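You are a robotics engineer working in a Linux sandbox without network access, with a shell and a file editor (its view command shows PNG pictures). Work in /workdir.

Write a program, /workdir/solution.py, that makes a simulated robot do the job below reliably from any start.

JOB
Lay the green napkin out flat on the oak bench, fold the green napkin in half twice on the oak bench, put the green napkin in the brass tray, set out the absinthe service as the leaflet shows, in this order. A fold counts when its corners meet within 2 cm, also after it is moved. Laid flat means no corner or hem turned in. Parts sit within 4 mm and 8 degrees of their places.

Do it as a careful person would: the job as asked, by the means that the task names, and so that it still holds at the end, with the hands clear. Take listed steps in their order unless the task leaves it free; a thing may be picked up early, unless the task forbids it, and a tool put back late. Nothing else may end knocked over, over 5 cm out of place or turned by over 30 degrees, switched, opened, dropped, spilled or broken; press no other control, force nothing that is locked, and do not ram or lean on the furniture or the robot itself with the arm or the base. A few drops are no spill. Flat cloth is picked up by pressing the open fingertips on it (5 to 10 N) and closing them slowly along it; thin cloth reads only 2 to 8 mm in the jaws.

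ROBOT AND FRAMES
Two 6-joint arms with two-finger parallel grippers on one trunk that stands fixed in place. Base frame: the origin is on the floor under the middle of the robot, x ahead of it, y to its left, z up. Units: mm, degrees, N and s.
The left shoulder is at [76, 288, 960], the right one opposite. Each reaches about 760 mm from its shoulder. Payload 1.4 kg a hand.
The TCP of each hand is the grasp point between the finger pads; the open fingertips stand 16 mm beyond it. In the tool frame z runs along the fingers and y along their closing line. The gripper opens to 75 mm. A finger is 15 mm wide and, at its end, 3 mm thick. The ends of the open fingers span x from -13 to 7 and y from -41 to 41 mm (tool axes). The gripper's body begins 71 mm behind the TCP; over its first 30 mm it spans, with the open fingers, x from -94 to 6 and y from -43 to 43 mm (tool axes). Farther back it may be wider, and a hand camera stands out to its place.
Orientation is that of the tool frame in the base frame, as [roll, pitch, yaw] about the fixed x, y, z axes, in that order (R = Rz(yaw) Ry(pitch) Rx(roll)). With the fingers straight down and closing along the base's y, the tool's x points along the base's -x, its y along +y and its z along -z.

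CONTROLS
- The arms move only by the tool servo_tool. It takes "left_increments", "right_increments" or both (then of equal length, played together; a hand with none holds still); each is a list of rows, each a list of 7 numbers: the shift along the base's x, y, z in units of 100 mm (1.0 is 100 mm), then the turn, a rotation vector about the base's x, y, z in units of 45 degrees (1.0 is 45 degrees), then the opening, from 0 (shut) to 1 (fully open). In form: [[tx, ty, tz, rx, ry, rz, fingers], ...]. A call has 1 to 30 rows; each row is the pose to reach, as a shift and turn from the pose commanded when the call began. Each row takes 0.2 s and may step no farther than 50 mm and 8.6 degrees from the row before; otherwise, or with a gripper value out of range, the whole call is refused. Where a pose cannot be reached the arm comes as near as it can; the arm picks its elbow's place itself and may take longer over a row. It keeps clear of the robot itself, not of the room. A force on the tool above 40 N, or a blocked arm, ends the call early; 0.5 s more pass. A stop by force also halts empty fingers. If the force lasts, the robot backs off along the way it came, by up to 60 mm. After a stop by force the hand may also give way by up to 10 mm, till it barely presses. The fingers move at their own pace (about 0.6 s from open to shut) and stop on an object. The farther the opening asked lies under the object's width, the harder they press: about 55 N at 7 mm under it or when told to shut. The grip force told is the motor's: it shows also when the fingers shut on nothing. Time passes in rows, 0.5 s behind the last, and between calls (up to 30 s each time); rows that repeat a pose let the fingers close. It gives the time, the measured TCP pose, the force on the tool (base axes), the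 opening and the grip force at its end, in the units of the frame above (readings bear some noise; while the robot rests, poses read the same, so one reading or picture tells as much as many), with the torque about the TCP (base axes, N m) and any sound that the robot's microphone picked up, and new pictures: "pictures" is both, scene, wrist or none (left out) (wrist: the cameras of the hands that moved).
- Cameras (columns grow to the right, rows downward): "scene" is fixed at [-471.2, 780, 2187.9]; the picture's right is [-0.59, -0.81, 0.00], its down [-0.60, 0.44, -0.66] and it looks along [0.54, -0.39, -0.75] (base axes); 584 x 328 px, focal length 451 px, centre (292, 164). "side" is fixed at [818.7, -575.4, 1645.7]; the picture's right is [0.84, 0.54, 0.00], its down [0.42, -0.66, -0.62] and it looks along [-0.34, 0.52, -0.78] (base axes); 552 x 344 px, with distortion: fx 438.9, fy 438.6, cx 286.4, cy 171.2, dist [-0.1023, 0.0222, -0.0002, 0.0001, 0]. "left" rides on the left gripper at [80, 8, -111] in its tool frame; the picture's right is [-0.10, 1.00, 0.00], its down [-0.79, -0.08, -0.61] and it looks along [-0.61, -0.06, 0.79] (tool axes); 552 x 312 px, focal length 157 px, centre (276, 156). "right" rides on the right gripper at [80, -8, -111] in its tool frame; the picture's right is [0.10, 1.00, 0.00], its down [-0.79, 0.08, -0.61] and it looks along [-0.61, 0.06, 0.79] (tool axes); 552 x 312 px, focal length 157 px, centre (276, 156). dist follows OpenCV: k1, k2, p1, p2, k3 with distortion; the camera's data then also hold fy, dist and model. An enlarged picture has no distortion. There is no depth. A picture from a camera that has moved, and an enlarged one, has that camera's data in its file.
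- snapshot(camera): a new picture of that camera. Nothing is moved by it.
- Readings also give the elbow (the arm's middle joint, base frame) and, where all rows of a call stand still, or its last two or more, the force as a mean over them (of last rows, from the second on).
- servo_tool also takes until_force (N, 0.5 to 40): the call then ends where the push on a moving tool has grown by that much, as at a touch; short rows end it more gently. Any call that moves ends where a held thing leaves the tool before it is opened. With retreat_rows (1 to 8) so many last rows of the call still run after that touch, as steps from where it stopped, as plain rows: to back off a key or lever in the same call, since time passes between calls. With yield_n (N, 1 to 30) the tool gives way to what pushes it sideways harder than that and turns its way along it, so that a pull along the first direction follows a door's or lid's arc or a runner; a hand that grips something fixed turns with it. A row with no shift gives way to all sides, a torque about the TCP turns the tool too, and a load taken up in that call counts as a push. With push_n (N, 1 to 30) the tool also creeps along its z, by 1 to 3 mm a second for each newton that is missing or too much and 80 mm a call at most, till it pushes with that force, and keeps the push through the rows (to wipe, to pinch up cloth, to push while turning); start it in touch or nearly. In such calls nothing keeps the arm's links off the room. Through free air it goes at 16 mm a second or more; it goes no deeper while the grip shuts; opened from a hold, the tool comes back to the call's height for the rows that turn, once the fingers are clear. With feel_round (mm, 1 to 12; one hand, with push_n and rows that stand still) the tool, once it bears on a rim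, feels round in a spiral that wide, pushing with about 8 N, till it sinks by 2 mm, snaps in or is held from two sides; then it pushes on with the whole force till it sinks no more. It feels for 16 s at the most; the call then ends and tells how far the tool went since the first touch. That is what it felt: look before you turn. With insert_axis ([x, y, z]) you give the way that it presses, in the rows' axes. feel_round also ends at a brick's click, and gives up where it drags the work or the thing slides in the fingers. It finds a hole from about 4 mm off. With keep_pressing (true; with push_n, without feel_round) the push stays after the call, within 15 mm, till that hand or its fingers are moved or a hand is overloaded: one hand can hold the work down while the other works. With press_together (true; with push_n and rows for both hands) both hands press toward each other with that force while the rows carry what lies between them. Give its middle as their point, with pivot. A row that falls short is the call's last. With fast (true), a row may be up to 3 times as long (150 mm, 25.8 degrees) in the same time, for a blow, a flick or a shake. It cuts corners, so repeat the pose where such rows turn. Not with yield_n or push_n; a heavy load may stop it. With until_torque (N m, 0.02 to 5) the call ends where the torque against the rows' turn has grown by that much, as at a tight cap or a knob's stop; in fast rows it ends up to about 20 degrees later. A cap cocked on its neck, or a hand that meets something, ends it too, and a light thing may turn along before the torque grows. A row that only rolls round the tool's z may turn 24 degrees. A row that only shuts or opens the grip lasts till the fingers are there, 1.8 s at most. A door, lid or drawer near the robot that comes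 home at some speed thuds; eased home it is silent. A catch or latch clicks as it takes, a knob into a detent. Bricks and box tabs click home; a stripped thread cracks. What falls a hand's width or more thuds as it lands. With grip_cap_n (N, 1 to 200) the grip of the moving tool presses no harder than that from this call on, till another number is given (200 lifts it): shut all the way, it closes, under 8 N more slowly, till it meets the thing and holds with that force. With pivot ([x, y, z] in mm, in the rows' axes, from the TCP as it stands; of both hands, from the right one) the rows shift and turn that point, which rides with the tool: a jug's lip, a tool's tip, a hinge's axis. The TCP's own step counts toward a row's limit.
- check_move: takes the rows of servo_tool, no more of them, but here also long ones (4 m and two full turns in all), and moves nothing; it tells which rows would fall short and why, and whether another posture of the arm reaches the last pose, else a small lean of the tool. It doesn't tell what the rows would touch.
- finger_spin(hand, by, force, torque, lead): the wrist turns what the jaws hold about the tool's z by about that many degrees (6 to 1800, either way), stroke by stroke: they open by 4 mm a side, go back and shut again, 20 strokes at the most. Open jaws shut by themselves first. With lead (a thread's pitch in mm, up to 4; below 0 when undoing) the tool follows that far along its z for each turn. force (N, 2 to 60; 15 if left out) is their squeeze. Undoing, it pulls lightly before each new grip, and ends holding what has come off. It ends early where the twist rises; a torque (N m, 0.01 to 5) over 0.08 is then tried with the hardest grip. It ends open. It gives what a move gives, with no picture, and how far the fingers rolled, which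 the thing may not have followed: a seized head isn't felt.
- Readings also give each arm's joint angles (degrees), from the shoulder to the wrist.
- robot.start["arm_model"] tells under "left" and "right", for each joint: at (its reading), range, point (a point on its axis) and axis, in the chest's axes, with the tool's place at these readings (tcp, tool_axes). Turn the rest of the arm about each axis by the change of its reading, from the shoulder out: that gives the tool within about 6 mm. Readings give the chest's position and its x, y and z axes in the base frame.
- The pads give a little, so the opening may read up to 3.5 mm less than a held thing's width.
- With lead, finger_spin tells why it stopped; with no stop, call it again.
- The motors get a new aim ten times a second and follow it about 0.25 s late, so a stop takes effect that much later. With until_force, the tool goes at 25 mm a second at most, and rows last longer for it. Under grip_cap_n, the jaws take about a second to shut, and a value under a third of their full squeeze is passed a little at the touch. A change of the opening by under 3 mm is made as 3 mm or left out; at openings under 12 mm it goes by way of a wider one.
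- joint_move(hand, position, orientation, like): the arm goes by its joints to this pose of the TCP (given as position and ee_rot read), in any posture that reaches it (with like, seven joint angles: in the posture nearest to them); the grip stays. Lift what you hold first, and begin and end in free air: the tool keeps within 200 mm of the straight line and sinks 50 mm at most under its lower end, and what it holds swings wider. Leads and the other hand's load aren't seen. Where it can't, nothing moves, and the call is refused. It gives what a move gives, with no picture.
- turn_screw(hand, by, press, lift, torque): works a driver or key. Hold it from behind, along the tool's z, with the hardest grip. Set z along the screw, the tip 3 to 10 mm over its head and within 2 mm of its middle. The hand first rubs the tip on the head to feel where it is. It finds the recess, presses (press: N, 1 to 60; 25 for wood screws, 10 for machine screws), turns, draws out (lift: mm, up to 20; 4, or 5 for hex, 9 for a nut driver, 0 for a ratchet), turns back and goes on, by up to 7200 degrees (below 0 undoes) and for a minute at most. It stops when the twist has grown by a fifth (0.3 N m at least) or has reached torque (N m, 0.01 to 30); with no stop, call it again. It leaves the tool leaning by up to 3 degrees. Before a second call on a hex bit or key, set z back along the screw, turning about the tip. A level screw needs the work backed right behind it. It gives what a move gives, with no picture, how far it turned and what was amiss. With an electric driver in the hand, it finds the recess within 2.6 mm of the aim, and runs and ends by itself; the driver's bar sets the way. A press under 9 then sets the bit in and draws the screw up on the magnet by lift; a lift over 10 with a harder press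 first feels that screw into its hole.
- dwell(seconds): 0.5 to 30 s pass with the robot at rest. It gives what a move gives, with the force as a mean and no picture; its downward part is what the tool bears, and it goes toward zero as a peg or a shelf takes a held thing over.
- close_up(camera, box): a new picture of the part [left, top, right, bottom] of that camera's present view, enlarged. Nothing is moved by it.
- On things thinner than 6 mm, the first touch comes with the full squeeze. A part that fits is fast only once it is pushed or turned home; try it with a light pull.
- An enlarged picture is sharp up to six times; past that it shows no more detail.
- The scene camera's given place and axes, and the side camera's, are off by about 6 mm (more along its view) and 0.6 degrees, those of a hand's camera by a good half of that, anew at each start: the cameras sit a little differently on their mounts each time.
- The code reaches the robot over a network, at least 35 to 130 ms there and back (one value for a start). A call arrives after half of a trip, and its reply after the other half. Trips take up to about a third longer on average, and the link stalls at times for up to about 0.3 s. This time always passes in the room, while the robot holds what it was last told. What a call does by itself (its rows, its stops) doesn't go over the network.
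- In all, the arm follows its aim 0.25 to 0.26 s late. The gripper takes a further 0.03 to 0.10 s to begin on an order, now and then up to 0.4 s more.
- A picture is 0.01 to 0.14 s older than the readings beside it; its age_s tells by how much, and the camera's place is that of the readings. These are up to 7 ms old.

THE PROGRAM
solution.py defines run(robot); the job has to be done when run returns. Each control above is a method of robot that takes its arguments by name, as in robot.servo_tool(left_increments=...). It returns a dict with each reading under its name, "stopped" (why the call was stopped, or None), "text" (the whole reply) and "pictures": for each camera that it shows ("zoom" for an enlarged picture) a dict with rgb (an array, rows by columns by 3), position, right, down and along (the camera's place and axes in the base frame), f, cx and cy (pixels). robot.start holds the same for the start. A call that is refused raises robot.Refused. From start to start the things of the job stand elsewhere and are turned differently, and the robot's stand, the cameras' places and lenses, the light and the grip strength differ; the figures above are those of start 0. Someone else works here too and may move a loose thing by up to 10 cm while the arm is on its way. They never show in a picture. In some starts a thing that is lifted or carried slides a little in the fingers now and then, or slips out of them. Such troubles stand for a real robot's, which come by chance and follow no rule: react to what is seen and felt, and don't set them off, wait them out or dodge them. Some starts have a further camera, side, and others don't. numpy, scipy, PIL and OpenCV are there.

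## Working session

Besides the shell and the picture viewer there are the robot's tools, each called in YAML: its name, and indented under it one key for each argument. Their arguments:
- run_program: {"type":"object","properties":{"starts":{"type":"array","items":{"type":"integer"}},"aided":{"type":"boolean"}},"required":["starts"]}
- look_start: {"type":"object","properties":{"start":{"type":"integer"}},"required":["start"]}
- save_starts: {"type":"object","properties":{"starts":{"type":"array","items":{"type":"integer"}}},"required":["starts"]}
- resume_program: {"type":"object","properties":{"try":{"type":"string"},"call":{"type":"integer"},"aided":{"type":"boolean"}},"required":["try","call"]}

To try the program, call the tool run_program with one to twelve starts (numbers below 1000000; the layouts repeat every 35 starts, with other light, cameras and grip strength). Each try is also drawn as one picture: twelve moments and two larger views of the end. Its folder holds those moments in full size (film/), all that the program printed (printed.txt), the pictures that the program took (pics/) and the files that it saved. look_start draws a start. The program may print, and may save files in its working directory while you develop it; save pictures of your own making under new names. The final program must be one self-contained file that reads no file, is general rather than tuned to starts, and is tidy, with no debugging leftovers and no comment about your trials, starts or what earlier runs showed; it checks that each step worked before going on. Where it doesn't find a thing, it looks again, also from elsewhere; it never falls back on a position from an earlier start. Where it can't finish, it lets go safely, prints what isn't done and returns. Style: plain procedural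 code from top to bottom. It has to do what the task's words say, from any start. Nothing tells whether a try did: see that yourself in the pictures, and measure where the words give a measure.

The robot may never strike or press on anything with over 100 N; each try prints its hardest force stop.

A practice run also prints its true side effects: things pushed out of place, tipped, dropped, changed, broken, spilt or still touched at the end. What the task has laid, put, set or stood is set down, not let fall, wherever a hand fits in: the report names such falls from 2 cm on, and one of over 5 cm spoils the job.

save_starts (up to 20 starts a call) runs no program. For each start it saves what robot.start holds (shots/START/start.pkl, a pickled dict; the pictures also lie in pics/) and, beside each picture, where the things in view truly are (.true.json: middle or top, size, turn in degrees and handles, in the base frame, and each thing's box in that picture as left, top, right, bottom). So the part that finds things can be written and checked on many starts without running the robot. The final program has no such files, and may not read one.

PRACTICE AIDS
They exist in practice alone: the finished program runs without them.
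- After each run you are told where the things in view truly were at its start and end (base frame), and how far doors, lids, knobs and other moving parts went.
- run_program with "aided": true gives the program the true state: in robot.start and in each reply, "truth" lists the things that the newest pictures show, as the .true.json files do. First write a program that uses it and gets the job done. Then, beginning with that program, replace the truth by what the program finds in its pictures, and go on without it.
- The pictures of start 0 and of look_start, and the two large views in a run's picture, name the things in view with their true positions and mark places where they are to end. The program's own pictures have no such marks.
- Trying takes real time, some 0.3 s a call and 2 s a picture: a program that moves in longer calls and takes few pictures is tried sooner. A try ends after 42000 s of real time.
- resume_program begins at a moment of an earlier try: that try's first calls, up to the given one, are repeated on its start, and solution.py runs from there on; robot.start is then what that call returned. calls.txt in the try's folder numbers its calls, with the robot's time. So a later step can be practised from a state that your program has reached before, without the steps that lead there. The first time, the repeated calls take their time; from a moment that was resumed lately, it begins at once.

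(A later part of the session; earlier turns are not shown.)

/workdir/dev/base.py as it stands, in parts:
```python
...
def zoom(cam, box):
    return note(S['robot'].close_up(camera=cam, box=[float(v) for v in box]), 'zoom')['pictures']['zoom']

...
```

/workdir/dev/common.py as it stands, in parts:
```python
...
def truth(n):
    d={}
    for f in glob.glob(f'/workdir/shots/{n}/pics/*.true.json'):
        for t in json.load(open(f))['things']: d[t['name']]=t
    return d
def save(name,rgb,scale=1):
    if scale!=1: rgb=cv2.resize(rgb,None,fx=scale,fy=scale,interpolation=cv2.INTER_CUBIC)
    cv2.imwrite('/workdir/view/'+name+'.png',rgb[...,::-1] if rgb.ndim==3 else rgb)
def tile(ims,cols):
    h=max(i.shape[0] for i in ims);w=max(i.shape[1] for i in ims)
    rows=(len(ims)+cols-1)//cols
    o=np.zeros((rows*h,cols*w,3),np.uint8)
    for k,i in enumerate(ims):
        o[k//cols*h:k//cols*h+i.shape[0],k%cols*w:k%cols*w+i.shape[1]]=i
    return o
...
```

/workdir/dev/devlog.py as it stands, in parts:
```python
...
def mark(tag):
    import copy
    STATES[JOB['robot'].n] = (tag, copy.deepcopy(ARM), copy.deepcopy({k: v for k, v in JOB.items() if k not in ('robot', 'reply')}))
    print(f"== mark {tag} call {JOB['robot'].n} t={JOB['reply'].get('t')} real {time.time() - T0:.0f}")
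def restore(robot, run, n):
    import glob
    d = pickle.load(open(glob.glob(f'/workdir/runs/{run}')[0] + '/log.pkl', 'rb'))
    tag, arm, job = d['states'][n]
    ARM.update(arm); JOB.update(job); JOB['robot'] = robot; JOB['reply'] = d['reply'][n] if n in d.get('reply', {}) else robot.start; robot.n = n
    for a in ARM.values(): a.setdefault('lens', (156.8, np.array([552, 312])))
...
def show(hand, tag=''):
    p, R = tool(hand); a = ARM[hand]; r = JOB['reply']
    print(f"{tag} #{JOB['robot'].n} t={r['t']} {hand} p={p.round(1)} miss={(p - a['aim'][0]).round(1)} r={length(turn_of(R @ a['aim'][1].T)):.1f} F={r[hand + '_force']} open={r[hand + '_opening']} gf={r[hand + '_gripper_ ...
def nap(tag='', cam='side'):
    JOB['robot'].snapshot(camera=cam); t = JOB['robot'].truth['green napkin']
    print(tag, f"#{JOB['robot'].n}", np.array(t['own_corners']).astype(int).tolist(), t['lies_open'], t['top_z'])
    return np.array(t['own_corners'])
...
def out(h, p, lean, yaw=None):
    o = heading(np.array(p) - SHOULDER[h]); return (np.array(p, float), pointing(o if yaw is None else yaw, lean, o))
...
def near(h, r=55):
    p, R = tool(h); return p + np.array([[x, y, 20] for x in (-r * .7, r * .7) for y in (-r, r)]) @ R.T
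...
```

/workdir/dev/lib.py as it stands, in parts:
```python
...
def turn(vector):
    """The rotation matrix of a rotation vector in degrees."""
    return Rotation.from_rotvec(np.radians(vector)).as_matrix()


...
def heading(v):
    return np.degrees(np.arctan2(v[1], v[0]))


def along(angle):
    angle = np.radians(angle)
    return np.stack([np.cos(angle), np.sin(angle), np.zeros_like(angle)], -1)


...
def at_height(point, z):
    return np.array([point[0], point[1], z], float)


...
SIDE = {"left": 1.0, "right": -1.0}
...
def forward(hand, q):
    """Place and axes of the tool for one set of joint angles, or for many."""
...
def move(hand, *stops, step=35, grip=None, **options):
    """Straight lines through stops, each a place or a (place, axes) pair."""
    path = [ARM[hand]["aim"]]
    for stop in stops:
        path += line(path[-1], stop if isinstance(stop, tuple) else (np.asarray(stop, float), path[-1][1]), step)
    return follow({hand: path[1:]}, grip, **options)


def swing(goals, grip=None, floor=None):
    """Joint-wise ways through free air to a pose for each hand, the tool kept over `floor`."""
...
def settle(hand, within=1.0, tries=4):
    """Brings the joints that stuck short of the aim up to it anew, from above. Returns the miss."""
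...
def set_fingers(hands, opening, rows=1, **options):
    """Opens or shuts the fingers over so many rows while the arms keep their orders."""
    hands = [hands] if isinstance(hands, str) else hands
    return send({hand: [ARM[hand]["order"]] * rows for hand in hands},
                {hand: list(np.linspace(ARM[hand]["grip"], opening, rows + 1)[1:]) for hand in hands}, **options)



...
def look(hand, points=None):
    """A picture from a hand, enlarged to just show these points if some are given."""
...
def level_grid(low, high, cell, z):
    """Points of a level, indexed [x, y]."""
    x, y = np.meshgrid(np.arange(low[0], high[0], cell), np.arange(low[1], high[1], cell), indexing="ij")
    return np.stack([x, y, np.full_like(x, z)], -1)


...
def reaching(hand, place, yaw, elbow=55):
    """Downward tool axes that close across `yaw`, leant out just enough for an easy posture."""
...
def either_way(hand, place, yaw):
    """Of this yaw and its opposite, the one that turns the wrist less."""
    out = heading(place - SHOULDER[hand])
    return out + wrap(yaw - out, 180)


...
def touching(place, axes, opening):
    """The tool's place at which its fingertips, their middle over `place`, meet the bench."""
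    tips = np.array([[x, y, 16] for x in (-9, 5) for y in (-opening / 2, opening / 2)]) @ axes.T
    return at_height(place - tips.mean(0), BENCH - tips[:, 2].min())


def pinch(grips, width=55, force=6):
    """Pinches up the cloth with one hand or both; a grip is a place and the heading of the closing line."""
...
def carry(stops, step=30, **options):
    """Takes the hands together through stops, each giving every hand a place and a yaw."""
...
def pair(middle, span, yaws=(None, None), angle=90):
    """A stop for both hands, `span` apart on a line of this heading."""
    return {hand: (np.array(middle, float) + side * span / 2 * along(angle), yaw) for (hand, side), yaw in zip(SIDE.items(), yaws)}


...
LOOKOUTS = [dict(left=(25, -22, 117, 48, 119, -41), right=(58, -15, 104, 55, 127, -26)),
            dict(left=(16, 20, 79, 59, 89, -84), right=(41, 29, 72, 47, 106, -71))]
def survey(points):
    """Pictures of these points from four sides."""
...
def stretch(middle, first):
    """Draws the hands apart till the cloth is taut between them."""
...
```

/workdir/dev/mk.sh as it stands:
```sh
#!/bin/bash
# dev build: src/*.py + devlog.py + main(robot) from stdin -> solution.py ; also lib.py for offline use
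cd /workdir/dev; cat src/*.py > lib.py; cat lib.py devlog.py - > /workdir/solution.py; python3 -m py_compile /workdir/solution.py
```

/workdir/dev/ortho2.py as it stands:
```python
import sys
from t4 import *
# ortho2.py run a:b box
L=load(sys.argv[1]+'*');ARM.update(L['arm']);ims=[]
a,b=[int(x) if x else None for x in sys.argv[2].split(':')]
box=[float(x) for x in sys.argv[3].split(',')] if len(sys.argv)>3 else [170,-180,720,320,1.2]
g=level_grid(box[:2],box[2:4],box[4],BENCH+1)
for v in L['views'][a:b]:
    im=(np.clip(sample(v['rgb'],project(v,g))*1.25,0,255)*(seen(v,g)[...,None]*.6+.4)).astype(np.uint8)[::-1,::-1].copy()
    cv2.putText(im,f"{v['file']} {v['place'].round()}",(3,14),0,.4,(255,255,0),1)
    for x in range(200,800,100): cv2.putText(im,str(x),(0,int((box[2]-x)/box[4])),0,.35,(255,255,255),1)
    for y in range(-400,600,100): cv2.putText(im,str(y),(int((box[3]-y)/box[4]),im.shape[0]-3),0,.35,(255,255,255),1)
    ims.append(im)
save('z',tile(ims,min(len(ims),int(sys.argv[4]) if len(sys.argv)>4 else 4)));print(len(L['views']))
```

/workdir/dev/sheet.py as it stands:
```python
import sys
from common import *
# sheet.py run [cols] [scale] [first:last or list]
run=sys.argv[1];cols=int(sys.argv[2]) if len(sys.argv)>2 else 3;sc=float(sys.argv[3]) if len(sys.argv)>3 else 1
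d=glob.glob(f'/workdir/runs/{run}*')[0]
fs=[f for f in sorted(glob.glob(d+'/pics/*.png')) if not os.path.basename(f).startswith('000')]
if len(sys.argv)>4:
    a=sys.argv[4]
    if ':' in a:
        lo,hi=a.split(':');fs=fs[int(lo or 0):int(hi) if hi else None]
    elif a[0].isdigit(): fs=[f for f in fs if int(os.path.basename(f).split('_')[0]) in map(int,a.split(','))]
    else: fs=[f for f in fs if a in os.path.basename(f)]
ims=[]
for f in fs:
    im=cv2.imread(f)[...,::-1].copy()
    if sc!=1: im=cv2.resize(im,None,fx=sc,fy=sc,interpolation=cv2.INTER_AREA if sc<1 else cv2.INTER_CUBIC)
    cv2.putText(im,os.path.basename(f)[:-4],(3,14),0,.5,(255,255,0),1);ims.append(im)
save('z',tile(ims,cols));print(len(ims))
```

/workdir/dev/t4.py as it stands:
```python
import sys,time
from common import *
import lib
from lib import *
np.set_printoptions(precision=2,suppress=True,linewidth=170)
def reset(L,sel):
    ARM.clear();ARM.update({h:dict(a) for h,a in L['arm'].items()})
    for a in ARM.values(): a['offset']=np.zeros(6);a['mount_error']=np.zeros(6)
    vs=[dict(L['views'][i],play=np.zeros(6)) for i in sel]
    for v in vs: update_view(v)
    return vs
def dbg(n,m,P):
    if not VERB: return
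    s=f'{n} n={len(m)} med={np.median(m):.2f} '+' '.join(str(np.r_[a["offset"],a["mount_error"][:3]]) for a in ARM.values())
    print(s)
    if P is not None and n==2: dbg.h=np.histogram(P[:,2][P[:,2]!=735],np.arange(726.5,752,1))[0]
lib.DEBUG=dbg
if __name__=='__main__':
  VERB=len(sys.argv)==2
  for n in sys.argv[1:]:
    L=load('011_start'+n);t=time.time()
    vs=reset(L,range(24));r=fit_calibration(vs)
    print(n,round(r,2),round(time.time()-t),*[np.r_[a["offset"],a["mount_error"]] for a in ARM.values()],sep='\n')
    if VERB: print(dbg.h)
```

resume_program:
  try: "025_start0"
  call: 44
  aided: true

```text
start 0: the program ran to its end; ended at 136 s after 26 calls; force stops 0; side effects: guest napkin is still touched; picture: runs/026_start0/film.png
truly, at the start (base frame, mm): green napkin middle [499.0, 104.0, 758.0], its own corners [[436.0, 115.0, 736.0], [488.0, -4.0, 736.0], [492.0, 109.0, 806.0], [510.0, 226.0, 736.0]], 18% lying open; oak bench top [587.0, 220.0, 735.0], turned -90.0 degrees; linen tray top [439.0, 413.0, 739.0], turned -93.0 degrees; walnut serving plank middle [515.0, -259.0, 766.0], turned -91.0 degrees; reservoir glass middle [247.0, -173.0, 789.0], turned 176.0 degrees; small carafe middle [411.0, -188.0, 800.0], turned -63.0 degrees; absinthe miniature middle [394.0, -285.0, 784.0], turned -148.0 degrees; dripper bowl middle [282.0, -248.0, 756.0], turned -173.0 degrees; absinthe sugar cube middle [304.0, -149.0, 752.0], turned -151.0 degrees; carafe stopper middle [294.0, -391.0, 759.0], turned 71.0 degrees; stirrer middle [369.0, -371.0, 803.0], turned -91.0 degrees; absinthe board middle [401.0, -258.0, 753.0], turned -91.0 degrees; brass tray middle [439.0, 413.0, 746.0], turned -93.0 degrees
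truly, at the end (base frame, mm): green napkin middle [448.0, 327.0, 884.0], its own corners [[456.0, 359.0, 740.0], [500.0, 178.0, 736.0], [397.0, 402.0, 841.0], [452.0, 367.0, 1048.0]], 21% lying open; oak bench top [587.0, 220.0, 735.0], turned -90.0 degrees; linen tray top [439.0, 413.0, 739.0], turned -93.0 degrees; walnut serving plank middle [515.0, -259.0, 766.0], turned -91.0 degrees; reservoir glass middle [247.0, -173.0, 789.0], turned 176.0 degrees; small carafe middle [411.0, -188.0, 800.0], turned -63.0 degrees; absinthe miniature middle [394.0, -285.0, 784.0], turned -148.0 degrees; dripper bowl middle [282.0, -248.0, 756.0], turned -173.0 degrees; absinthe sugar cube middle [304.0, -149.0, 752.0], turned -151.0 degrees; carafe stopper middle [294.0, -391.0, 759.0], turned 71.0 degrees; stirrer middle [369.0, -371.0, 803.0], turned -91.0 degrees; brass tray middle [439.0, 413.0, 746.0], turned -93.0 degrees; absinthe board middle [401.0, -258.0, 753.0], turned -91.0 degrees
pressed #48 t=101.6 right p=[478.6  16.4 756.9] miss=[-0.4 -0.1  1.5] r=0.3 F=[1.3, 0.1, 9.6] open=55.2 gf=0.1
pressed #49 t=101.6 left p=[471.3 232.7 751.4] miss=[ 1.1 -0.3  0.4] r=0.5 F=[-4.3, 1.0, 7.4] open=54.8 gf=0.0
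up #53 t=114.1 right p=[478.2  15.3 793.6] miss=[-0.9 -1.2 -1.9] r=0.4 F=[-0.1, -0.5, -1.9] open=0.0 gf=42.6
up #54 t=114.1 left p=[470.2 234.  788.4] miss=[-0.1  0.9 -2.6] r=0.4 F=[-0.1, 0.2, -1.2] open=2.0 gf=55.0
 #56 [[430, 105, 737], [491, -4, 736], [542, 182, 771], [491, 229, 737]] 0.23 794.0
== mark two call 56 t=114.1 real 130
 #58 [[449, 211, 736], [529, 68, 736], [385, 246, 844], [451, 220, 1048]] 0.17 1102.0
260 260 [1.8, -1.3, 1.2] [0.3, 0.0, 0.0] 2.0 0.0
290 290 [1.1, -0.6, 2.4] [-2.5, -1.3, -1.9] 2.0 0.0
320 319 [1.6, 0.0, 1.3] [1.2, 1.5, 1.5] 2.0 0.0
350 350 [1.8, -1.0, 1.8] [-1.3, -0.8, -0.9] 2.0 0.0
380 379 [1.9, -0.2, 2.2] [-1.4, -1.2, -1.5] 2.0 0.0
410 410 [-0.7, 1.1, -1.6] [1.5, 1.5, 1.8] 2.0 0.0
440 439 [-0.1, -0.7, -0.7] [-2.4, 0.0, -1.8] 2.0 0.0
470 471 [1.7, 0.0, 1.0] [-3.5, -0.9, -1.7] 2.0 0.0
500 500 [-1.5, -0.8, -1.4] [1.6, 0.3, 1.5] 2.0 0.0
530 532 [-0.1, 0.5, -0.9] [-2.0, 0.0, -2.2] 2.0 0.0
 #69 [[456, 359, 740], [500, 178, 736], [396, 400, 841], [452, 367, 1048]] 0.21 1103.0
== mark taut call 70 t=136.0 real 199
```

```bash
cd /workdir/dev && python3 sheet.py 026 4 0.7 1:
```

```text
8
```

View /workdir/view/z.png

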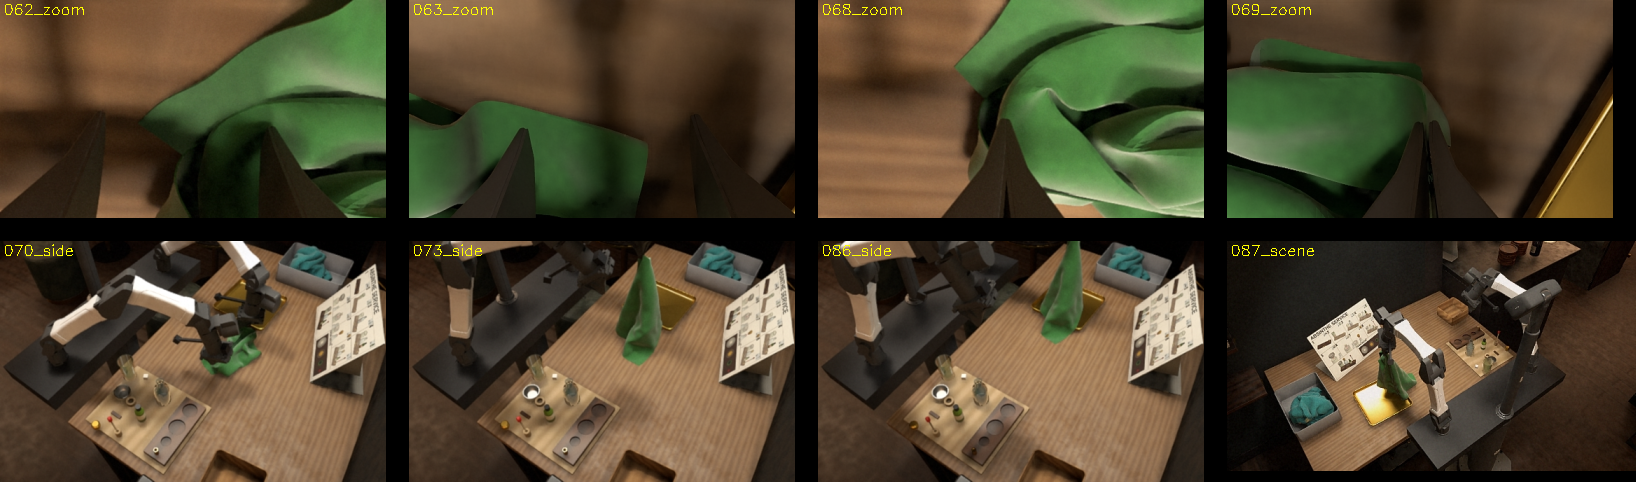

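```bash
cd /workdir/dev
cat >> devlog.py <<'E'
def mine(p):
    p = np.array(p, float); return p + np.radians(1.5) * np.cross(Z, p - [150, -70, 0])
E
./mk.sh <<'E'
def main(robot):
    restore(robot,'026_start0',70)
    swing({'right':out('right',[330,-250,1000],10)})
    carry([{'left':([380,250,1210],None)},{'left':([380,60,1210],None)},{'left':([380,60,1190],None)},{'left':([380,260,1010],None)}])
    c=mine(nap()[1]); b=heading(np.array([380,260,0])-c)
    pinch({'right':(c+along(b)*15,b)}); nap()
    mark('two')
    carry([pair((420,110,1100),360,(-20,20))]); nap()
    stretch((420,110,1100),360)
    nap(); robot.snapshot(camera='scene'); mark('taut')
E
```

```text
(no output)
```

resume_program:
  try: "026_start0"
  call: 70
  aided: true

```text
start 0: the program ran to its end; ended at 177 s after 22 calls; force stops 0; side effects: guest napkin is still touched; picture: runs/027_start0/film.png
truly, at the start (base frame, mm): green napkin middle [499.0, 104.0, 758.0], its own corners [[436.0, 115.0, 736.0], [488.0, -4.0, 736.0], [492.0, 109.0, 806.0], [510.0, 226.0, 736.0]], 18% lying open; oak bench top [587.0, 220.0, 735.0], turned -90.0 degrees; linen tray top [439.0, 413.0, 739.0], turned -93.0 degrees; walnut serving plank middle [515.0, -259.0, 766.0], turned -91.0 degrees; reservoir glass middle [247.0, -173.0, 789.0], turned 176.0 degrees; small carafe middle [411.0, -188.0, 800.0], turned -63.0 degrees; absinthe miniature middle [394.0, -285.0, 784.0], turned -148.0 degrees; dripper bowl middle [282.0, -248.0, 756.0], turned -173.0 degrees; absinthe sugar cube middle [304.0, -149.0, 752.0], turned -151.0 degrees; carafe stopper middle [294.0, -391.0, 759.0], turned 71.0 degrees; stirrer middle [369.0, -371.0, 803.0], turned -91.0 degrees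; absinthe board middle [401.0, -258.0, 753.0], turned -91.0 degrees; brass tray middle [439.0, 413.0, 746.0], turned -93.0 degrees
truly, at the end (base frame, mm): green napkin middle [437.0, 117.0, 1038.0], its own corners [[417.0, 102.0, 853.0], [427.0, -129.0, 1085.0], [485.0, 139.0, 915.0], [457.0, 330.0, 1050.0]], 29% lying open; oak bench top [587.0, 220.0, 735.0], turned -90.0 degrees; linen tray top [439.0, 413.0, 739.0], turned -93.0 degrees; walnut serving plank middle [515.0, -259.0, 766.0], turned -91.0 degrees; reservoir glass middle [247.0, -173.0, 789.0], turned 176.0 degrees; small carafe middle [411.0, -188.0, 800.0], turned -63.0 degrees; absinthe miniature middle [394.0, -285.0, 784.0], turned -148.0 degrees; dripper bowl middle [282.0, -248.0, 756.0], turned -173.0 degrees; absinthe sugar cube middle [304.0, -149.0, 752.0], turned -151.0 degrees; carafe stopper middle [294.0, -391.0, 759.0], turned 71.0 degrees; stirrer middle [369.0, -371.0, 803.0], turned -91.0 degrees; brass tray middle [439.0, 413.0, 746.0], turned -93.0 degrees; absinthe board middle [401.0, -258.0, 753.0], turned -91.0 degrees
 #73 [[411, 131, 736], [388, 0, 736], [363, 286, 737], [400, 261, 954]] 0.21 1009.0
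pressed #77 t=154.9 right p=[384.5  20.2 753.2] miss=[ 1.1 -0.6  1.4] r=0.2 F=[-2.0, -1.4, 8.3] open=55.0 gf=0.6
up #81 t=163.9 right p=[383.2  20.3 790.7] miss=[-0.2 -0.5 -1.1] r=0.3 F=[-0.4, 0.3, 0.4] open=1.8 gf=55.2
 #83 [[411, 131, 736], [387, 15, 771], [371, 289, 737], [400, 261, 954]] 0.22 1009.0
== mark two call 83 t=163.9 real 294
 #85 [[400, 92, 792], [428, -68, 1083], [508, 163, 867], [455, 276, 1051]] 0.24 1109.0
390 390 [2.2, -0.9, 1.4] [-2.3, -1.1, -2.3] 2.0 1.8
420 417 [-0.2, -0.1, -0.7] [-1.3, -1.3, -1.4] 2.0 1.8
450 445 [-1.2, -1.4, -1.1] [1.8, 0.9, 2.1] 2.0 1.8
480 467 [-1.2, -2.5, -2.6] [-1.8, 1.2, -3.2] 2.0 1.8
510 481 [-1.5, -3.5, -1.9] [1.8, 4.6, 1.6] 2.0 1.8
 #91 [[417, 102, 853], [427, -129, 1085], [485, 139, 915], [457, 330, 1050]] 0.29 1108.0
== mark taut call 92 t=177.0 real 356
```

```bash
cd /workdir/dev && python3 sheet.py 027 4 0.7 1:
```

```text
7
```

View /workdir/view/z.png

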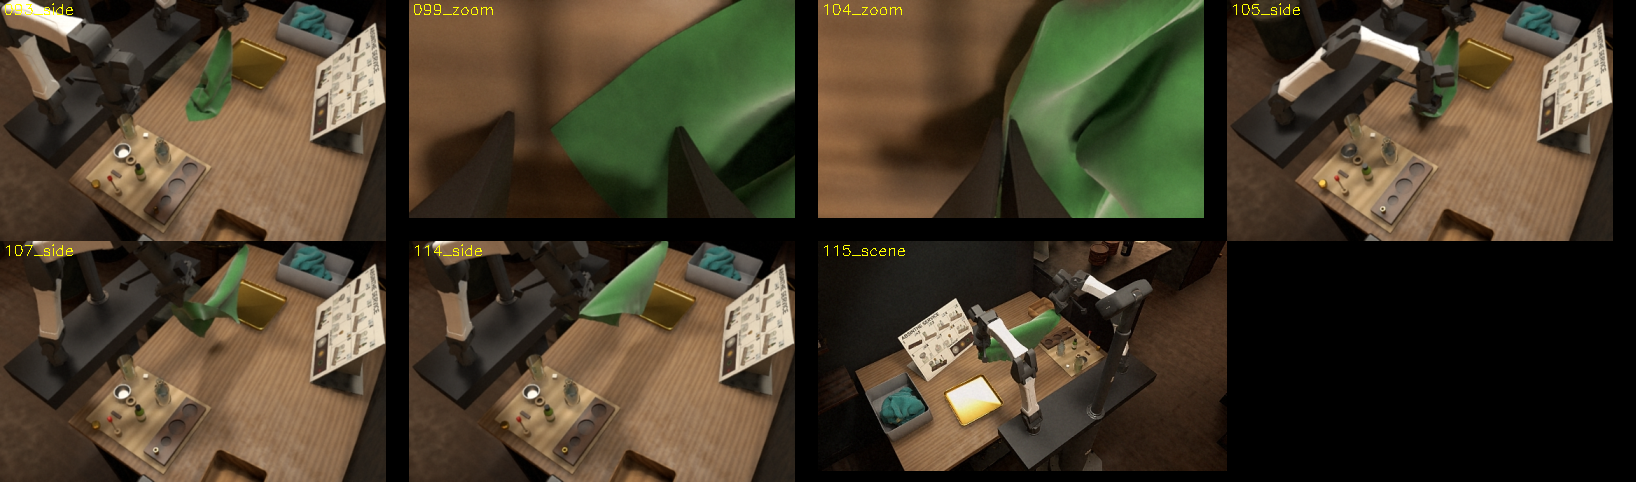

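```bash
cd /workdir/dev
cat > t14.py <<'E'
from t4 import *
for n in range(35):
    t=truth(n);im=np.zeros((500,500),np.uint8)
    f=lambda p:(int((p[1]+500)/2.5),int(p[0]/2.5))
    def rect(v,col):
        c,s,yaw=np.array(v.get('centre',v.get('top'))[:2]),v['size'],v['yaw']
        a=along(yaw)[:2]*s[0]/2;b=along(yaw+90)[:2]*s[1]/2
        cv2.fillConvexPoly(im,np.array([f(c+a+b),f(c+a-b),f(c-a-b),f(c-a+b)]),col)
    rect(t['oak bench'],1)
    for k in('absinthe board','brass tray','walnut serving plank','linen tray','absinthe leaflet','small wooden bin'):
        if k in t: rect(t[k],0)
    im[int(690/2.5):,int(700/2.5):]=0
    D=cv2.distanceTransform(im,cv2.DIST_L2,5)*2.5-cv2.distanceTransform(1-im,cv2.DIST_L2,5)*2.5
    e=np.linspace(-1,1,15);sq=np.array([(a,b,0) for a in e for b in(-1,1)]+[(b,a,0) for a in e for b in(-1,1)])*170
    res=[]
    for amax,xmax in((0,470),(20,470),(20,520),(45,540)):
        best=(-999,)
        for a in range(-amax,amax+1,5):
            C=level_grid((390,-80),(xmax+1,200),5,0).reshape(-1,1,3);P=C+sq@turn(Z*a).T
            m=D[(P[...,0]/2.5).astype(int),((P[...,1]+500)/2.5).astype(int)].min(1);k=m.argmax()
            best=max(best,(round(float(m[k])),-abs(a),a,*C[k,0,:2].astype(int).tolist()))
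        res.append((best[0],)+best[2:])
    print(n,res)
E
python3 t14.py
```

```text
0 [(30, 0, 390, 80), (30, 0, 390, 80), (30, 0, 390, 80), (30, 0, 390, 80)]
1 [(-2, 0, 390, 55), (-2, 0, 390, 55), (-2, 0, 390, 55), (-2, 0, 390, 55)]
2 [(5, 0, 455, 65), (7, -5, 390, 75), (7, -5, 390, 75), (7, -5, 390, 75)]
3 [(24, 0, 405, 70), (25, 5, 470, 80), (26, 10, 510, 95), (26, 10, 510, 95)]
4 [(2, 0, 390, -5), (2, 0, 390, -5), (8, 0, 510, 0), (12, 0, 540, 5)]
5 [(60, 0, 415, 105), (60, 0, 415, 105), (60, 0, 415, 105), (60, 0, 415, 105)]
6 [(12, 0, 390, 55), (13, 5, 400, 60), (16, 10, 515, 80), (16, 10, 515, 80)]
7 [(10, 0, 390, 100), (10, 0, 390, 100), (10, 0, 390, 100), (10, 0, 390, 100)]
8 [(8, 0, 390, 55), (10, 5, 465, 70), (10, 5, 465, 70), (10, 5, 465, 70)]
9 [(52, 0, 410, 150), (52, 0, 410, 150), (52, 0, 410, 150), (52, 0, 410, 150)]
10 [(12, 0, 410, 55), (13, -5, 425, 60), (13, -5, 425, 60), (13, -5, 425, 60)]
11 [(-20, 0, 400, 30), (-20, 0, 400, 30), (-20, 0, 400, 30), (-20, 0, 400, 30)]
12 [(5, 0, 445, 55), (5, 0, 445, 55), (8, 10, 520, 80), (12, 20, 535, 105)]
13 [(32, 0, 410, -20), (32, 0, 410, -20), (32, 0, 410, -20), (37, -30, 540, 10)]
14 [(-12, 0, 400, 115), (-10, 5, 440, 110), (-10, 5, 440, 110), (-10, 5, 440, 110)]
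15 [(55, 0, 390, -5), (55, 0, 390, -5), (55, 0, 390, -5), (55, 0, 390, -5)]
16 [(22, 0, 390, 75), (22, 0, 390, 75), (22, 0, 390, 75), (22, 0, 390, 75)]
17 [(-14, 0, 395, 30), (-14, 0, 395, 30), (-14, 0, 395, 30), (-10, 30, 540, 95)]
18 [(-5, 0, 400, 55), (-2, 5, 445, 60), (2, 5, 520, 65), (2, 5, 520, 65)]
19 [(-32, 0, 400, 45), (-31, 10, 470, 60), (-31, 5, 510, 60), (-31, 5, 510, 60)]
20 [(22, 0, 450, 80), (25, -5, 400, 75), (25, -5, 480, 70), (25, -5, 480, 70)]
21 [(13, 0, 400, 55), (13, 0, 400, 55), (15, 0, 505, 55), (15, 0, 505, 55)]
22 [(22, 0, 450, 80), (22, 0, 450, 80), (24, 10, 510, 105), (24, 10, 510, 105)]
23 [(-34, 0, 450, 25), (-34, 0, 450, 25), (-34, 0, 450, 25), (-34, 0, 450, 25)]
24 [(48, 0, 460, 100), (48, 0, 460, 100), (48, 0, 460, 100), (48, 0, 460, 100)]
25 [(30, 0, 435, 20), (30, 0, 435, 20), (30, 0, 435, 20), (30, 0, 435, 20)]
26 [(-8, 0, 395, 90), (-5, 5, 460, 90), (-4, 15, 490, 95), (-4, 15, 490, 95)]
27 [(30, 0, 390, 80), (30, 0, 390, 80), (30, 0, 390, 80), (30, 0, 390, 80)]
28 [(62, 0, 450, 110), (62, 0, 450, 110), (62, 0, 450, 110), (62, 0, 450, 110)]
29 [(28, 0, 430, 20), (28, 0, 430, 20), (28, 0, 430, 20), (28, 0, 430, 20)]
30 [(-20, 0, 445, -25), (-20, 0, 445, -25), (-15, 0, 520, -20), (-11, 20, 540, 30)]
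31 [(-15, 0, 405, 30), (-15, 0, 405, 30), (-15, 0, 405, 30), (-15, 0, 405, 30)]
32 [(-2, 0, 405, 125), (9, 20, 435, 125), (10, 20, 505, 150), (10, 20, 505, 150)]
33 [(-8, 0, 400, 50), (2, 5, 390, 50), (5, 10, 515, 75), (5, 5, 525, 65)]
34 [(20, 0, 410, 60), (20, 0, 410, 60), (20, 0, 410, 60), (20, 0, 410, 60)]
```

```bash
cd /workdir/dev
./mk.sh <<'E'
def main(robot):
    restore(robot,'027_start0',92)
    carry([pair((300,130,1100),440),pair((300,130,1000),440),pair((450,130,880),430)],step=25); nap()
    carry([{'left':([550,230,775],None),'right':([450,-85,880],None)}],step=20)
    set_fingers('left',55,rows=2)
    carry([{'left':([520,250,900],None)}])
    swing({'left':forward('left',LOOKOUTS[0]['left'])}); look('left')
    c=mine(nap()[0]); mark('apex')
    pinch({'left':(c+along(0)*15,0)}); nap()
    mark('two')
    carry([pair((300,90,1110),280,(-45,45))]); nap()
    stretch((300,90,1110),280)
    nap(); mark('taut')
E
```

```text
(no output)
```

resume_program:
  try: "027_start0"
  call: 92
  aided: true

```text
start 0: the program ran to its end; ended at 221 s after 23 calls; force stops 0; side effects: guest napkin is still touched; picture: runs/028_start0/film.png
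truly, at the start (base frame, mm): green napkin middle [499.0, 104.0, 758.0], its own corners [[436.0, 115.0, 736.0], [488.0, -4.0, 736.0], [492.0, 109.0, 806.0], [510.0, 226.0, 736.0]], 18% lying open; oak bench top [587.0, 220.0, 735.0], turned -90.0 degrees; linen tray top [439.0, 413.0, 739.0], turned -93.0 degrees; walnut serving plank middle [515.0, -259.0, 766.0], turned -91.0 degrees; reservoir glass middle [247.0, -173.0, 789.0], turned 176.0 degrees; small carafe middle [411.0, -188.0, 800.0], turned -63.0 degrees; absinthe miniature middle [394.0, -285.0, 784.0], turned -148.0 degrees; dripper bowl middle [282.0, -248.0, 756.0], turned -173.0 degrees; absinthe sugar cube middle [304.0, -149.0, 752.0], turned -151.0 degrees; carafe stopper middle [294.0, -391.0, 759.0], turned 71.0 degrees; stirrer middle [369.0, -371.0, 803.0], turned -91.0 degrees; absinthe board middle [401.0, -258.0, 753.0], turned -91.0 degrees; brass tray middle [439.0, 413.0, 746.0], turned -93.0 degrees
truly, at the end (base frame, mm): green napkin middle [317.0, 88.0, 941.0], its own corners [[310.0, 243.0, 1094.0], [311.0, -61.0, 1096.0], [346.0, -102.0, 788.0], [283.0, 243.0, 776.0]], 11% lying open; oak bench top [587.0, 220.0, 735.0], turned -90.0 degrees; linen tray top [439.0, 413.0, 739.0], turned -93.0 degrees; walnut serving plank middle [515.0, -259.0, 766.0], turned -91.0 degrees; reservoir glass middle [247.0, -173.0, 789.0], turned 176.0 degrees; small carafe middle [411.0, -188.0, 800.0], turned -63.0 degrees; absinthe miniature middle [394.0, -285.0, 784.0], turned -148.0 degrees; dripper bowl middle [282.0, -248.0, 756.0], turned -173.0 degrees; absinthe sugar cube middle [304.0, -149.0, 752.0], turned -151.0 degrees; carafe stopper middle [294.0, -391.0, 759.0],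 turned 71.0 degrees; stirrer middle [369.0, -371.0, 803.0], turned -91.0 degrees; absinthe board middle [401.0, -258.0, 753.0], turned -91.0 degrees; brass tray middle [439.0, 413.0, 746.0], turned -93.0 degrees
 #94 [[263, 106, 736], [453, -86, 863], [382, 163, 736], [468, 337, 823]] 0.43 880.0
 #100 [[255, 110, 736], [453, -87, 863], [383, 140, 736], [542, 230, 742]] 0.53 880.0
== mark apex call 100 t=194.1 real 204
pressed #104 t=203.9 left p=[265.  114.7 751. ] miss=[-0.2 -0.   0. ] r=0.7 F=[-0.8, 0.1, 7.5] open=54.8 gf=0.0
up #108 t=212.5 left p=[266.5 113.1 790.6] miss=[ 1.2 -1.6 -0.4] r=0.3 F=[-0.1, 0.0, -1.5] open=1.5 gf=55.0
 #110 [[269, 107, 773], [453, -87, 863], [382, 140, 736], [520, 234, 744]] 0.55 880.0
== mark two call 110 t=212.5 real 268
 #112 [[310, 219, 1095], [308, -44, 1091], [348, -95, 783], [265, 233, 778]] 0.14 1113.0
310 306 [0.9, -1.0, 1.4] [0.3, 2.0, 1.6] 1.5 1.8
340 322 [0.5, -4.0, 0.2] [0.8, 4.1, 3.0] 1.5 1.8
 #115 [[310, 243, 1094], [311, -61, 1096], [346, -102, 788], [283, 243, 776]] 0.11 1119.0
== mark taut call 115 t=220.5 real 299
```

```bash
cd /workdir/dev && python3 sheet.py 028 4 0.7 1:
```

```text
8
```

View /workdir/view/z.png

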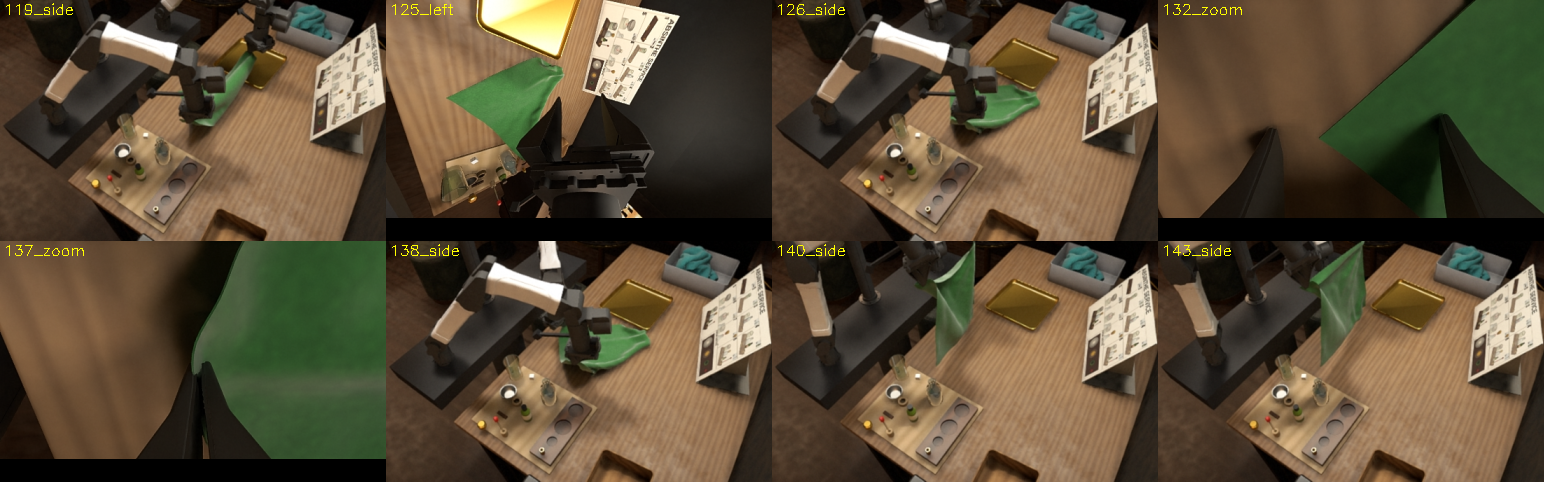

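```bash
cd /workdir/dev
./mk.sh <<'E'
def main(robot):
    restore(robot,'028_start0',115)
    carry([pair((235,85,1110),310),pair((235,85,1075),310),pair((590,85,775),310),pair((610,85,760),310)],step=22); nap()
    for h in SIDE: show(h); look(h,near(h))
    set_fingers(list(SIDE),55,rows=3); nap()
    for h in SIDE: look(h,near(h))
    carry([pair((615,85,800),330),pair((560,85,920),330)])
    survey(np.array([[x,y,735.] for x in (240,650) for y in (-120,290)])); nap(); mark('flat')
E
```

```text
(no output)
```

resume_program:
  try: "028_start0"
  call: 115
  aided: true

```text
start 0: the program ran to its end; ended at 242 s after 17 calls; force stops 0; side effects: none; picture: runs/029_start0/film.png
truly, at the start (base frame, mm): green napkin middle [499.0, 104.0, 758.0], its own corners [[436.0, 115.0, 736.0], [488.0, -4.0, 736.0], [492.0, 109.0, 806.0], [510.0, 226.0, 736.0]], 18% lying open; oak bench top [587.0, 220.0, 735.0], turned -90.0 degrees; linen tray top [439.0, 413.0, 739.0], turned -93.0 degrees; walnut serving plank middle [515.0, -259.0, 766.0], turned -91.0 degrees; reservoir glass middle [247.0, -173.0, 789.0], turned 176.0 degrees; small carafe middle [411.0, -188.0, 800.0], turned -63.0 degrees; absinthe miniature middle [394.0, -285.0, 784.0], turned -148.0 degrees; dripper bowl middle [282.0, -248.0, 756.0], turned -173.0 degrees; absinthe sugar cube middle [304.0, -149.0, 752.0], turned -151.0 degrees; carafe stopper middle [294.0, -391.0, 759.0], turned 71.0 degrees; stirrer middle [369.0, -371.0, 803.0], turned -91.0 degrees; absinthe board middle [401.0, -258.0, 753.0], turned -91.0 degrees; brass tray middle [439.0, 413.0, 746.0], turned -93.0 degrees
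truly, at the end (base frame, mm): green napkin middle [478.0, 72.0, 740.0], its own corners [[646.0, 239.0, 746.0], [622.0, -75.0, 737.0], [337.0, -122.0, 736.0], [298.0, 228.0, 761.0]], 84% lying open; oak bench top [587.0, 220.0, 735.0], turned -90.0 degrees; linen tray top [439.0, 413.0, 739.0], turned -93.0 degrees; walnut serving plank middle [515.0, -259.0, 766.0], turned -91.0 degrees; reservoir glass middle [247.0, -173.0, 789.0], turned 176.0 degrees; small carafe middle [411.0, -188.0, 800.0], turned -63.0 degrees; absinthe miniature middle [394.0, -285.0, 784.0], turned -148.0 degrees; dripper bowl middle [282.0, -248.0, 756.0], turned -173.0 degrees; absinthe sugar cube middle [304.0, -149.0, 752.0], turned -151.0 degrees; carafe stopper middle [294.0, -391.0, 759.0], turned 71.0 degrees; stirrer middle [369.0, -371.0, 803.0], turned -91.0 degrees; brass tray middle [439.0, 413.0, 746.0], turned -93.0 degrees; absinthe board middle [401.0, -258.0, 753.0], turned -91.0 degrees; absinthe leaflet middle [847.0, 383.0, 868.0], turned -74.0 degrees
 #118 [[619, 223, 748], [618, -71, 749], [337, -122, 736], [298, 228, 761]] 0.79 772.0
 #118 t=229.0 left p=[608.7 237.7 763. ] miss=[-1.3 -2.3  3. ] r=0.4 F=[-3.2, 1.2, 0.2] open=1.5 gf=54.6
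 #119 t=229.0 right p=[609.3 -66.6 762.7] miss=[-0.7  3.4  2.7] r=0.5 F=[-3.2, -0.7, 0.8] open=1.8 gf=54.5
 #122 [[646, 239, 746], [612, -68, 751], [337, -122, 736], [298, 228, 761]] 0.83 767.0
 #132 [[646, 239, 746], [622, -75, 737], [337, -122, 736], [298, 228, 761]] 0.84 771.0
== mark flat call 132 t=241.9 real 201
```

```bash
cd /workdir/dev && python3 sheet.py 029 4 0.7 1:
```

```text
11
```

View /workdir/view/z.png

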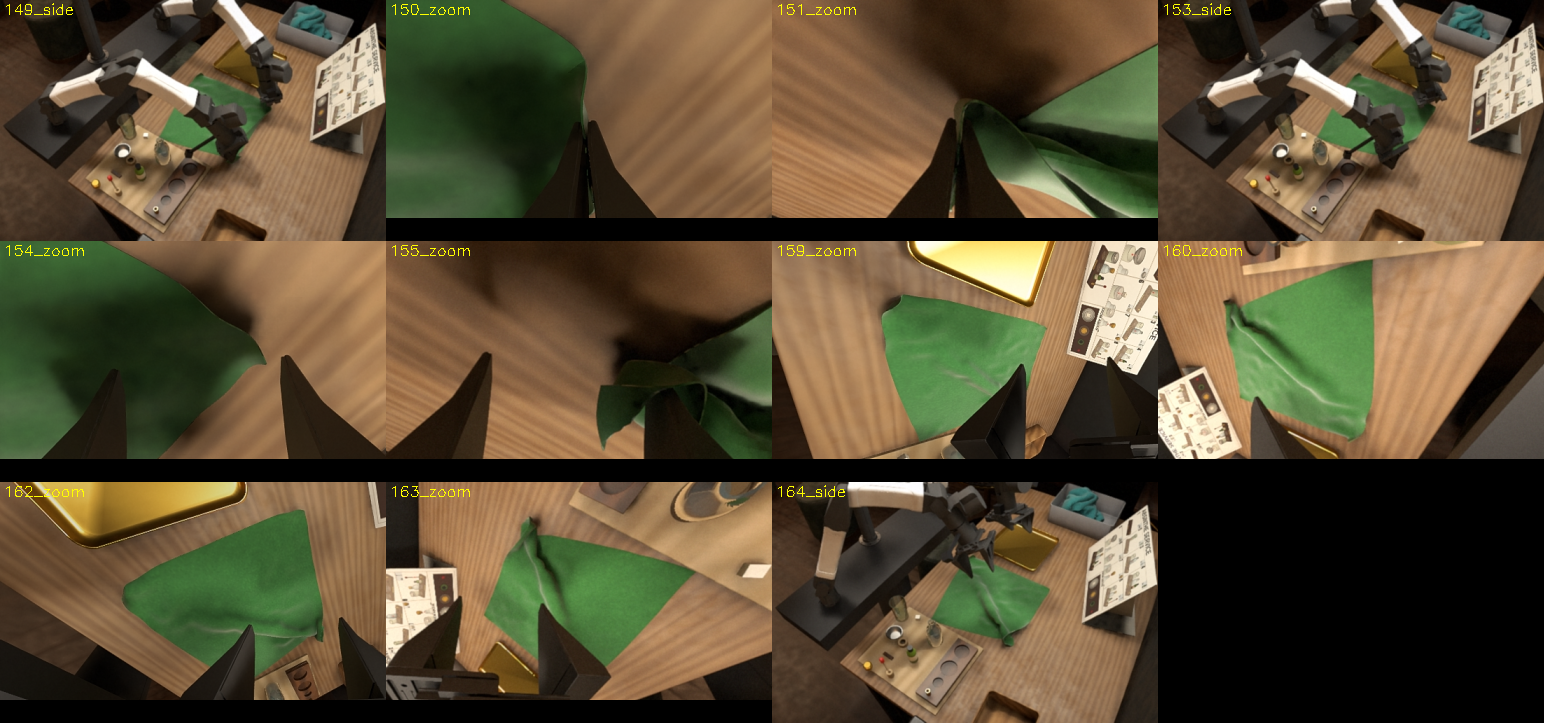

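```bash
cd /workdir/dev
python3 ortho2.py 029 -4: 250,-150,690,280,0.9 2
```

```text
8
```

View /workdir/view/z.png

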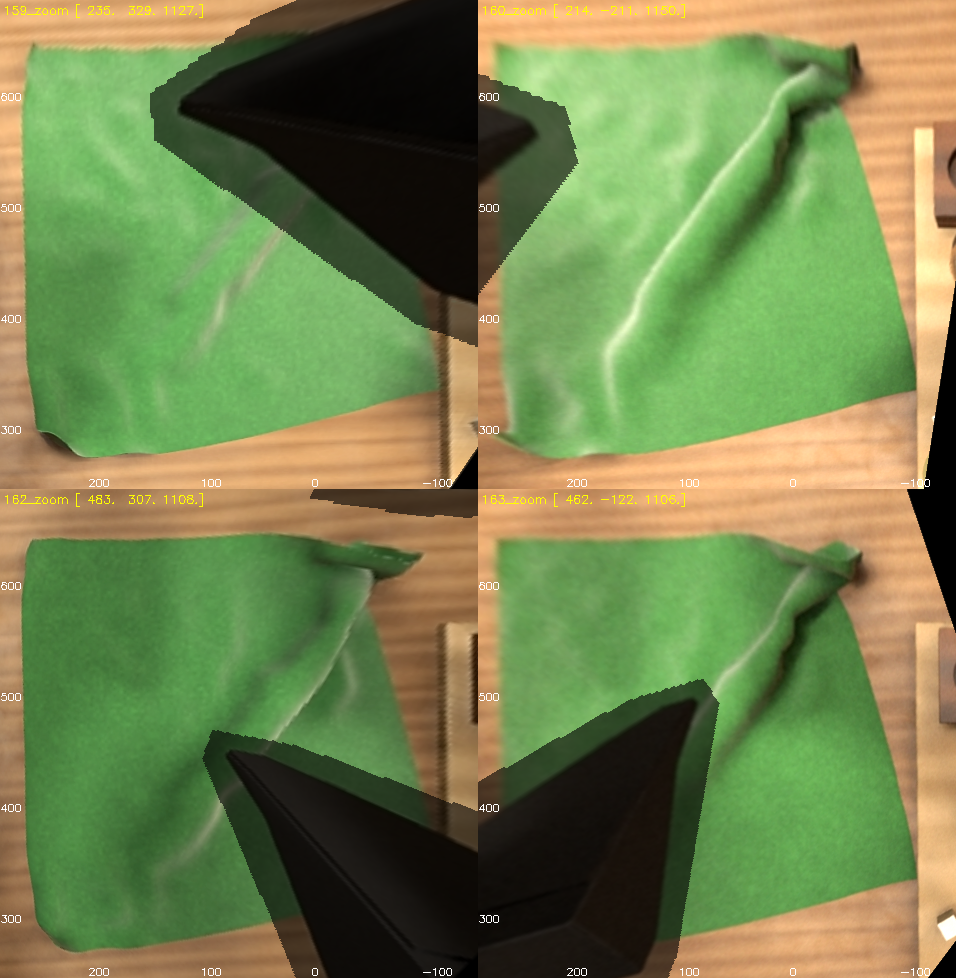

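```bash
cd /workdir/dev
./mk.sh <<'E'
def main(robot):
    restore(robot,'029_start0',132)
    robot.dwell(seconds=20); nap('after 20 s')
    swing({'right':out('right',[330,-250,1000],10)})
    h='left'; a=np.array([335,190,735.]); b=np.array([268,262,735.])
    axes=reaching(h,at_height(a,751),either_way(h,a,135))
    A,B=touching(a,axes,40),touching(b,axes,40)
    swing({h:(A+100*Z,axes)},grip=0); move(h,A+15*Z); settle(h,1.5); move(h,A+3*Z,step=5,free=False); show(h)
    move(h,B+3*Z,step=10,free=False); show(h); look(h,near(h)); nap('wiped')
    move(h,B+60*Z); look(h,near(h,80)); nap('up')
    c=np.array([285,243,735.]); C=touching(c,axes,0)
    move(h,A+15*Z);move(h,A+3*Z,step=5,free=False);move(h,C+3*Z,step=10,free=False);move(h,C,push=-6*Z,free=False); look(h,near(h)); nap('pressed')
    move(h,C+3*Z,push=0*Z,free=False); move(h,C+60*Z); look(h,near(h,80)); nap('up')
E
```

```text
(no output)
```

resume_program:
  try: "029_start0"
  call: 132
  aided: true

```text
start 0: the program ran to its end; ended at 294 s after 22 calls; force stops 0; side effects: none; picture: runs/030_start0/film.png
truly, at the start (base frame, mm): green napkin middle [499.0, 104.0, 758.0], its own corners [[436.0, 115.0, 736.0], [488.0, -4.0, 736.0], [492.0, 109.0, 806.0], [510.0, 226.0, 736.0]], 18% lying open; oak bench top [587.0, 220.0, 735.0], turned -90.0 degrees; linen tray top [439.0, 413.0, 739.0], turned -93.0 degrees; walnut serving plank middle [515.0, -259.0, 766.0], turned -91.0 degrees; reservoir glass middle [247.0, -173.0, 789.0], turned 176.0 degrees; small carafe middle [411.0, -188.0, 800.0], turned -63.0 degrees; absinthe miniature middle [394.0, -285.0, 784.0], turned -148.0 degrees; dripper bowl middle [282.0, -248.0, 756.0], turned -173.0 degrees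; absinthe sugar cube middle [304.0, -149.0, 752.0], turned -151.0 degrees; carafe stopper middle [294.0, -391.0, 759.0], turned 71.0 degrees; stirrer middle [369.0, -371.0, 803.0], turned -91.0 degrees; absinthe board middle [401.0, -258.0, 753.0], turned -91.0 degrees; brass tray middle [439.0, 413.0, 746.0], turned -93.0 degrees
truly, at the end (base frame, mm): green napkin middle [474.0, 76.0, 739.0], its own corners [[642.0, 244.0, 746.0], [617.0, -72.0, 739.0], [336.0, -121.0, 736.0], [274.0, 243.0, 744.0]], 85% lying open; oak bench top [587.0, 220.0, 735.0], turned -90.0 degrees; linen tray top [439.0, 413.0, 739.0], turned -93.0 degrees; walnut serving plank middle [515.0, -259.0, 766.0], turned -91.0 degrees; reservoir glass middle [247.0, -173.0, 789.0], turned 176.0 degrees; small carafe middle [411.0, -188.0, 800.0], turned -63.0 degrees; absinthe miniature middle [394.0, -285.0, 784.0], turned -148.0 degrees; dripper bowl middle [282.0, -248.0, 756.0], turned -173.0 degrees; absinthe sugar cube middle [304.0, -149.0, 752.0], turned -151.0 degrees; carafe stopper middle [294.0, -391.0, 759.0], turned 71.0 degrees; stirrer middle [369.0, -371.0, 803.0], turned -91.0 degrees; brass tray middle [439.0, 413.0, 746.0], turned -93.0 degrees; absinthe board middle [401.0, -258.0, 753.0], turned -91.0 degrees
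after 20 s #134 [[646, 239, 746], [622, -75, 737], [337, -122, 736], [298, 228, 761]] 0.84 771.0
 #138 t=274.8 left p=[332.4 192.  754.2] miss=[-1.1  0.6  0.2] r=0.2 F=[0.2, -0.5, 1.2] open=0.0 gf=40.8
 #139 t=278.4 left p=[264.2 265.2 753.5] miss=[-2.4  1.8 -0.5] r=0.4 F=[1.2, -0.5, -1.2] open=0.0 gf=40.5
wiped #141 [[642, 244, 746], [617, -72, 739], [336, -121, 736], [273, 244, 743]] 0.85 773.0
up #144 [[642, 244, 746], [617, -72, 739], [336, -121, 736], [274, 243, 747]] 0.85 773.0
pressed #150 [[642, 244, 746], [617, -72, 739], [336, -121, 736], [274, 244, 735]] 0.85 773.0
up #154 [[642, 244, 746], [617, -72, 739], [336, -121, 736], [274, 243, 744]] 0.85 773.0
```

```bash
cd /workdir/dev && python3 sheet.py 030 4 0.7 zoom >/dev/null; python3 - <<'E'
import glob,cv2
from common import *
fs=sorted(glob.glob('/workdir/runs/030*/pics/*zoom.png'))[-4:]
save('z',tile([cv2.resize(cv2.imread(f)[...,::-1],None,fx=.7,fy=.7) for f in fs],4))
E
```

```text
(no output)
```

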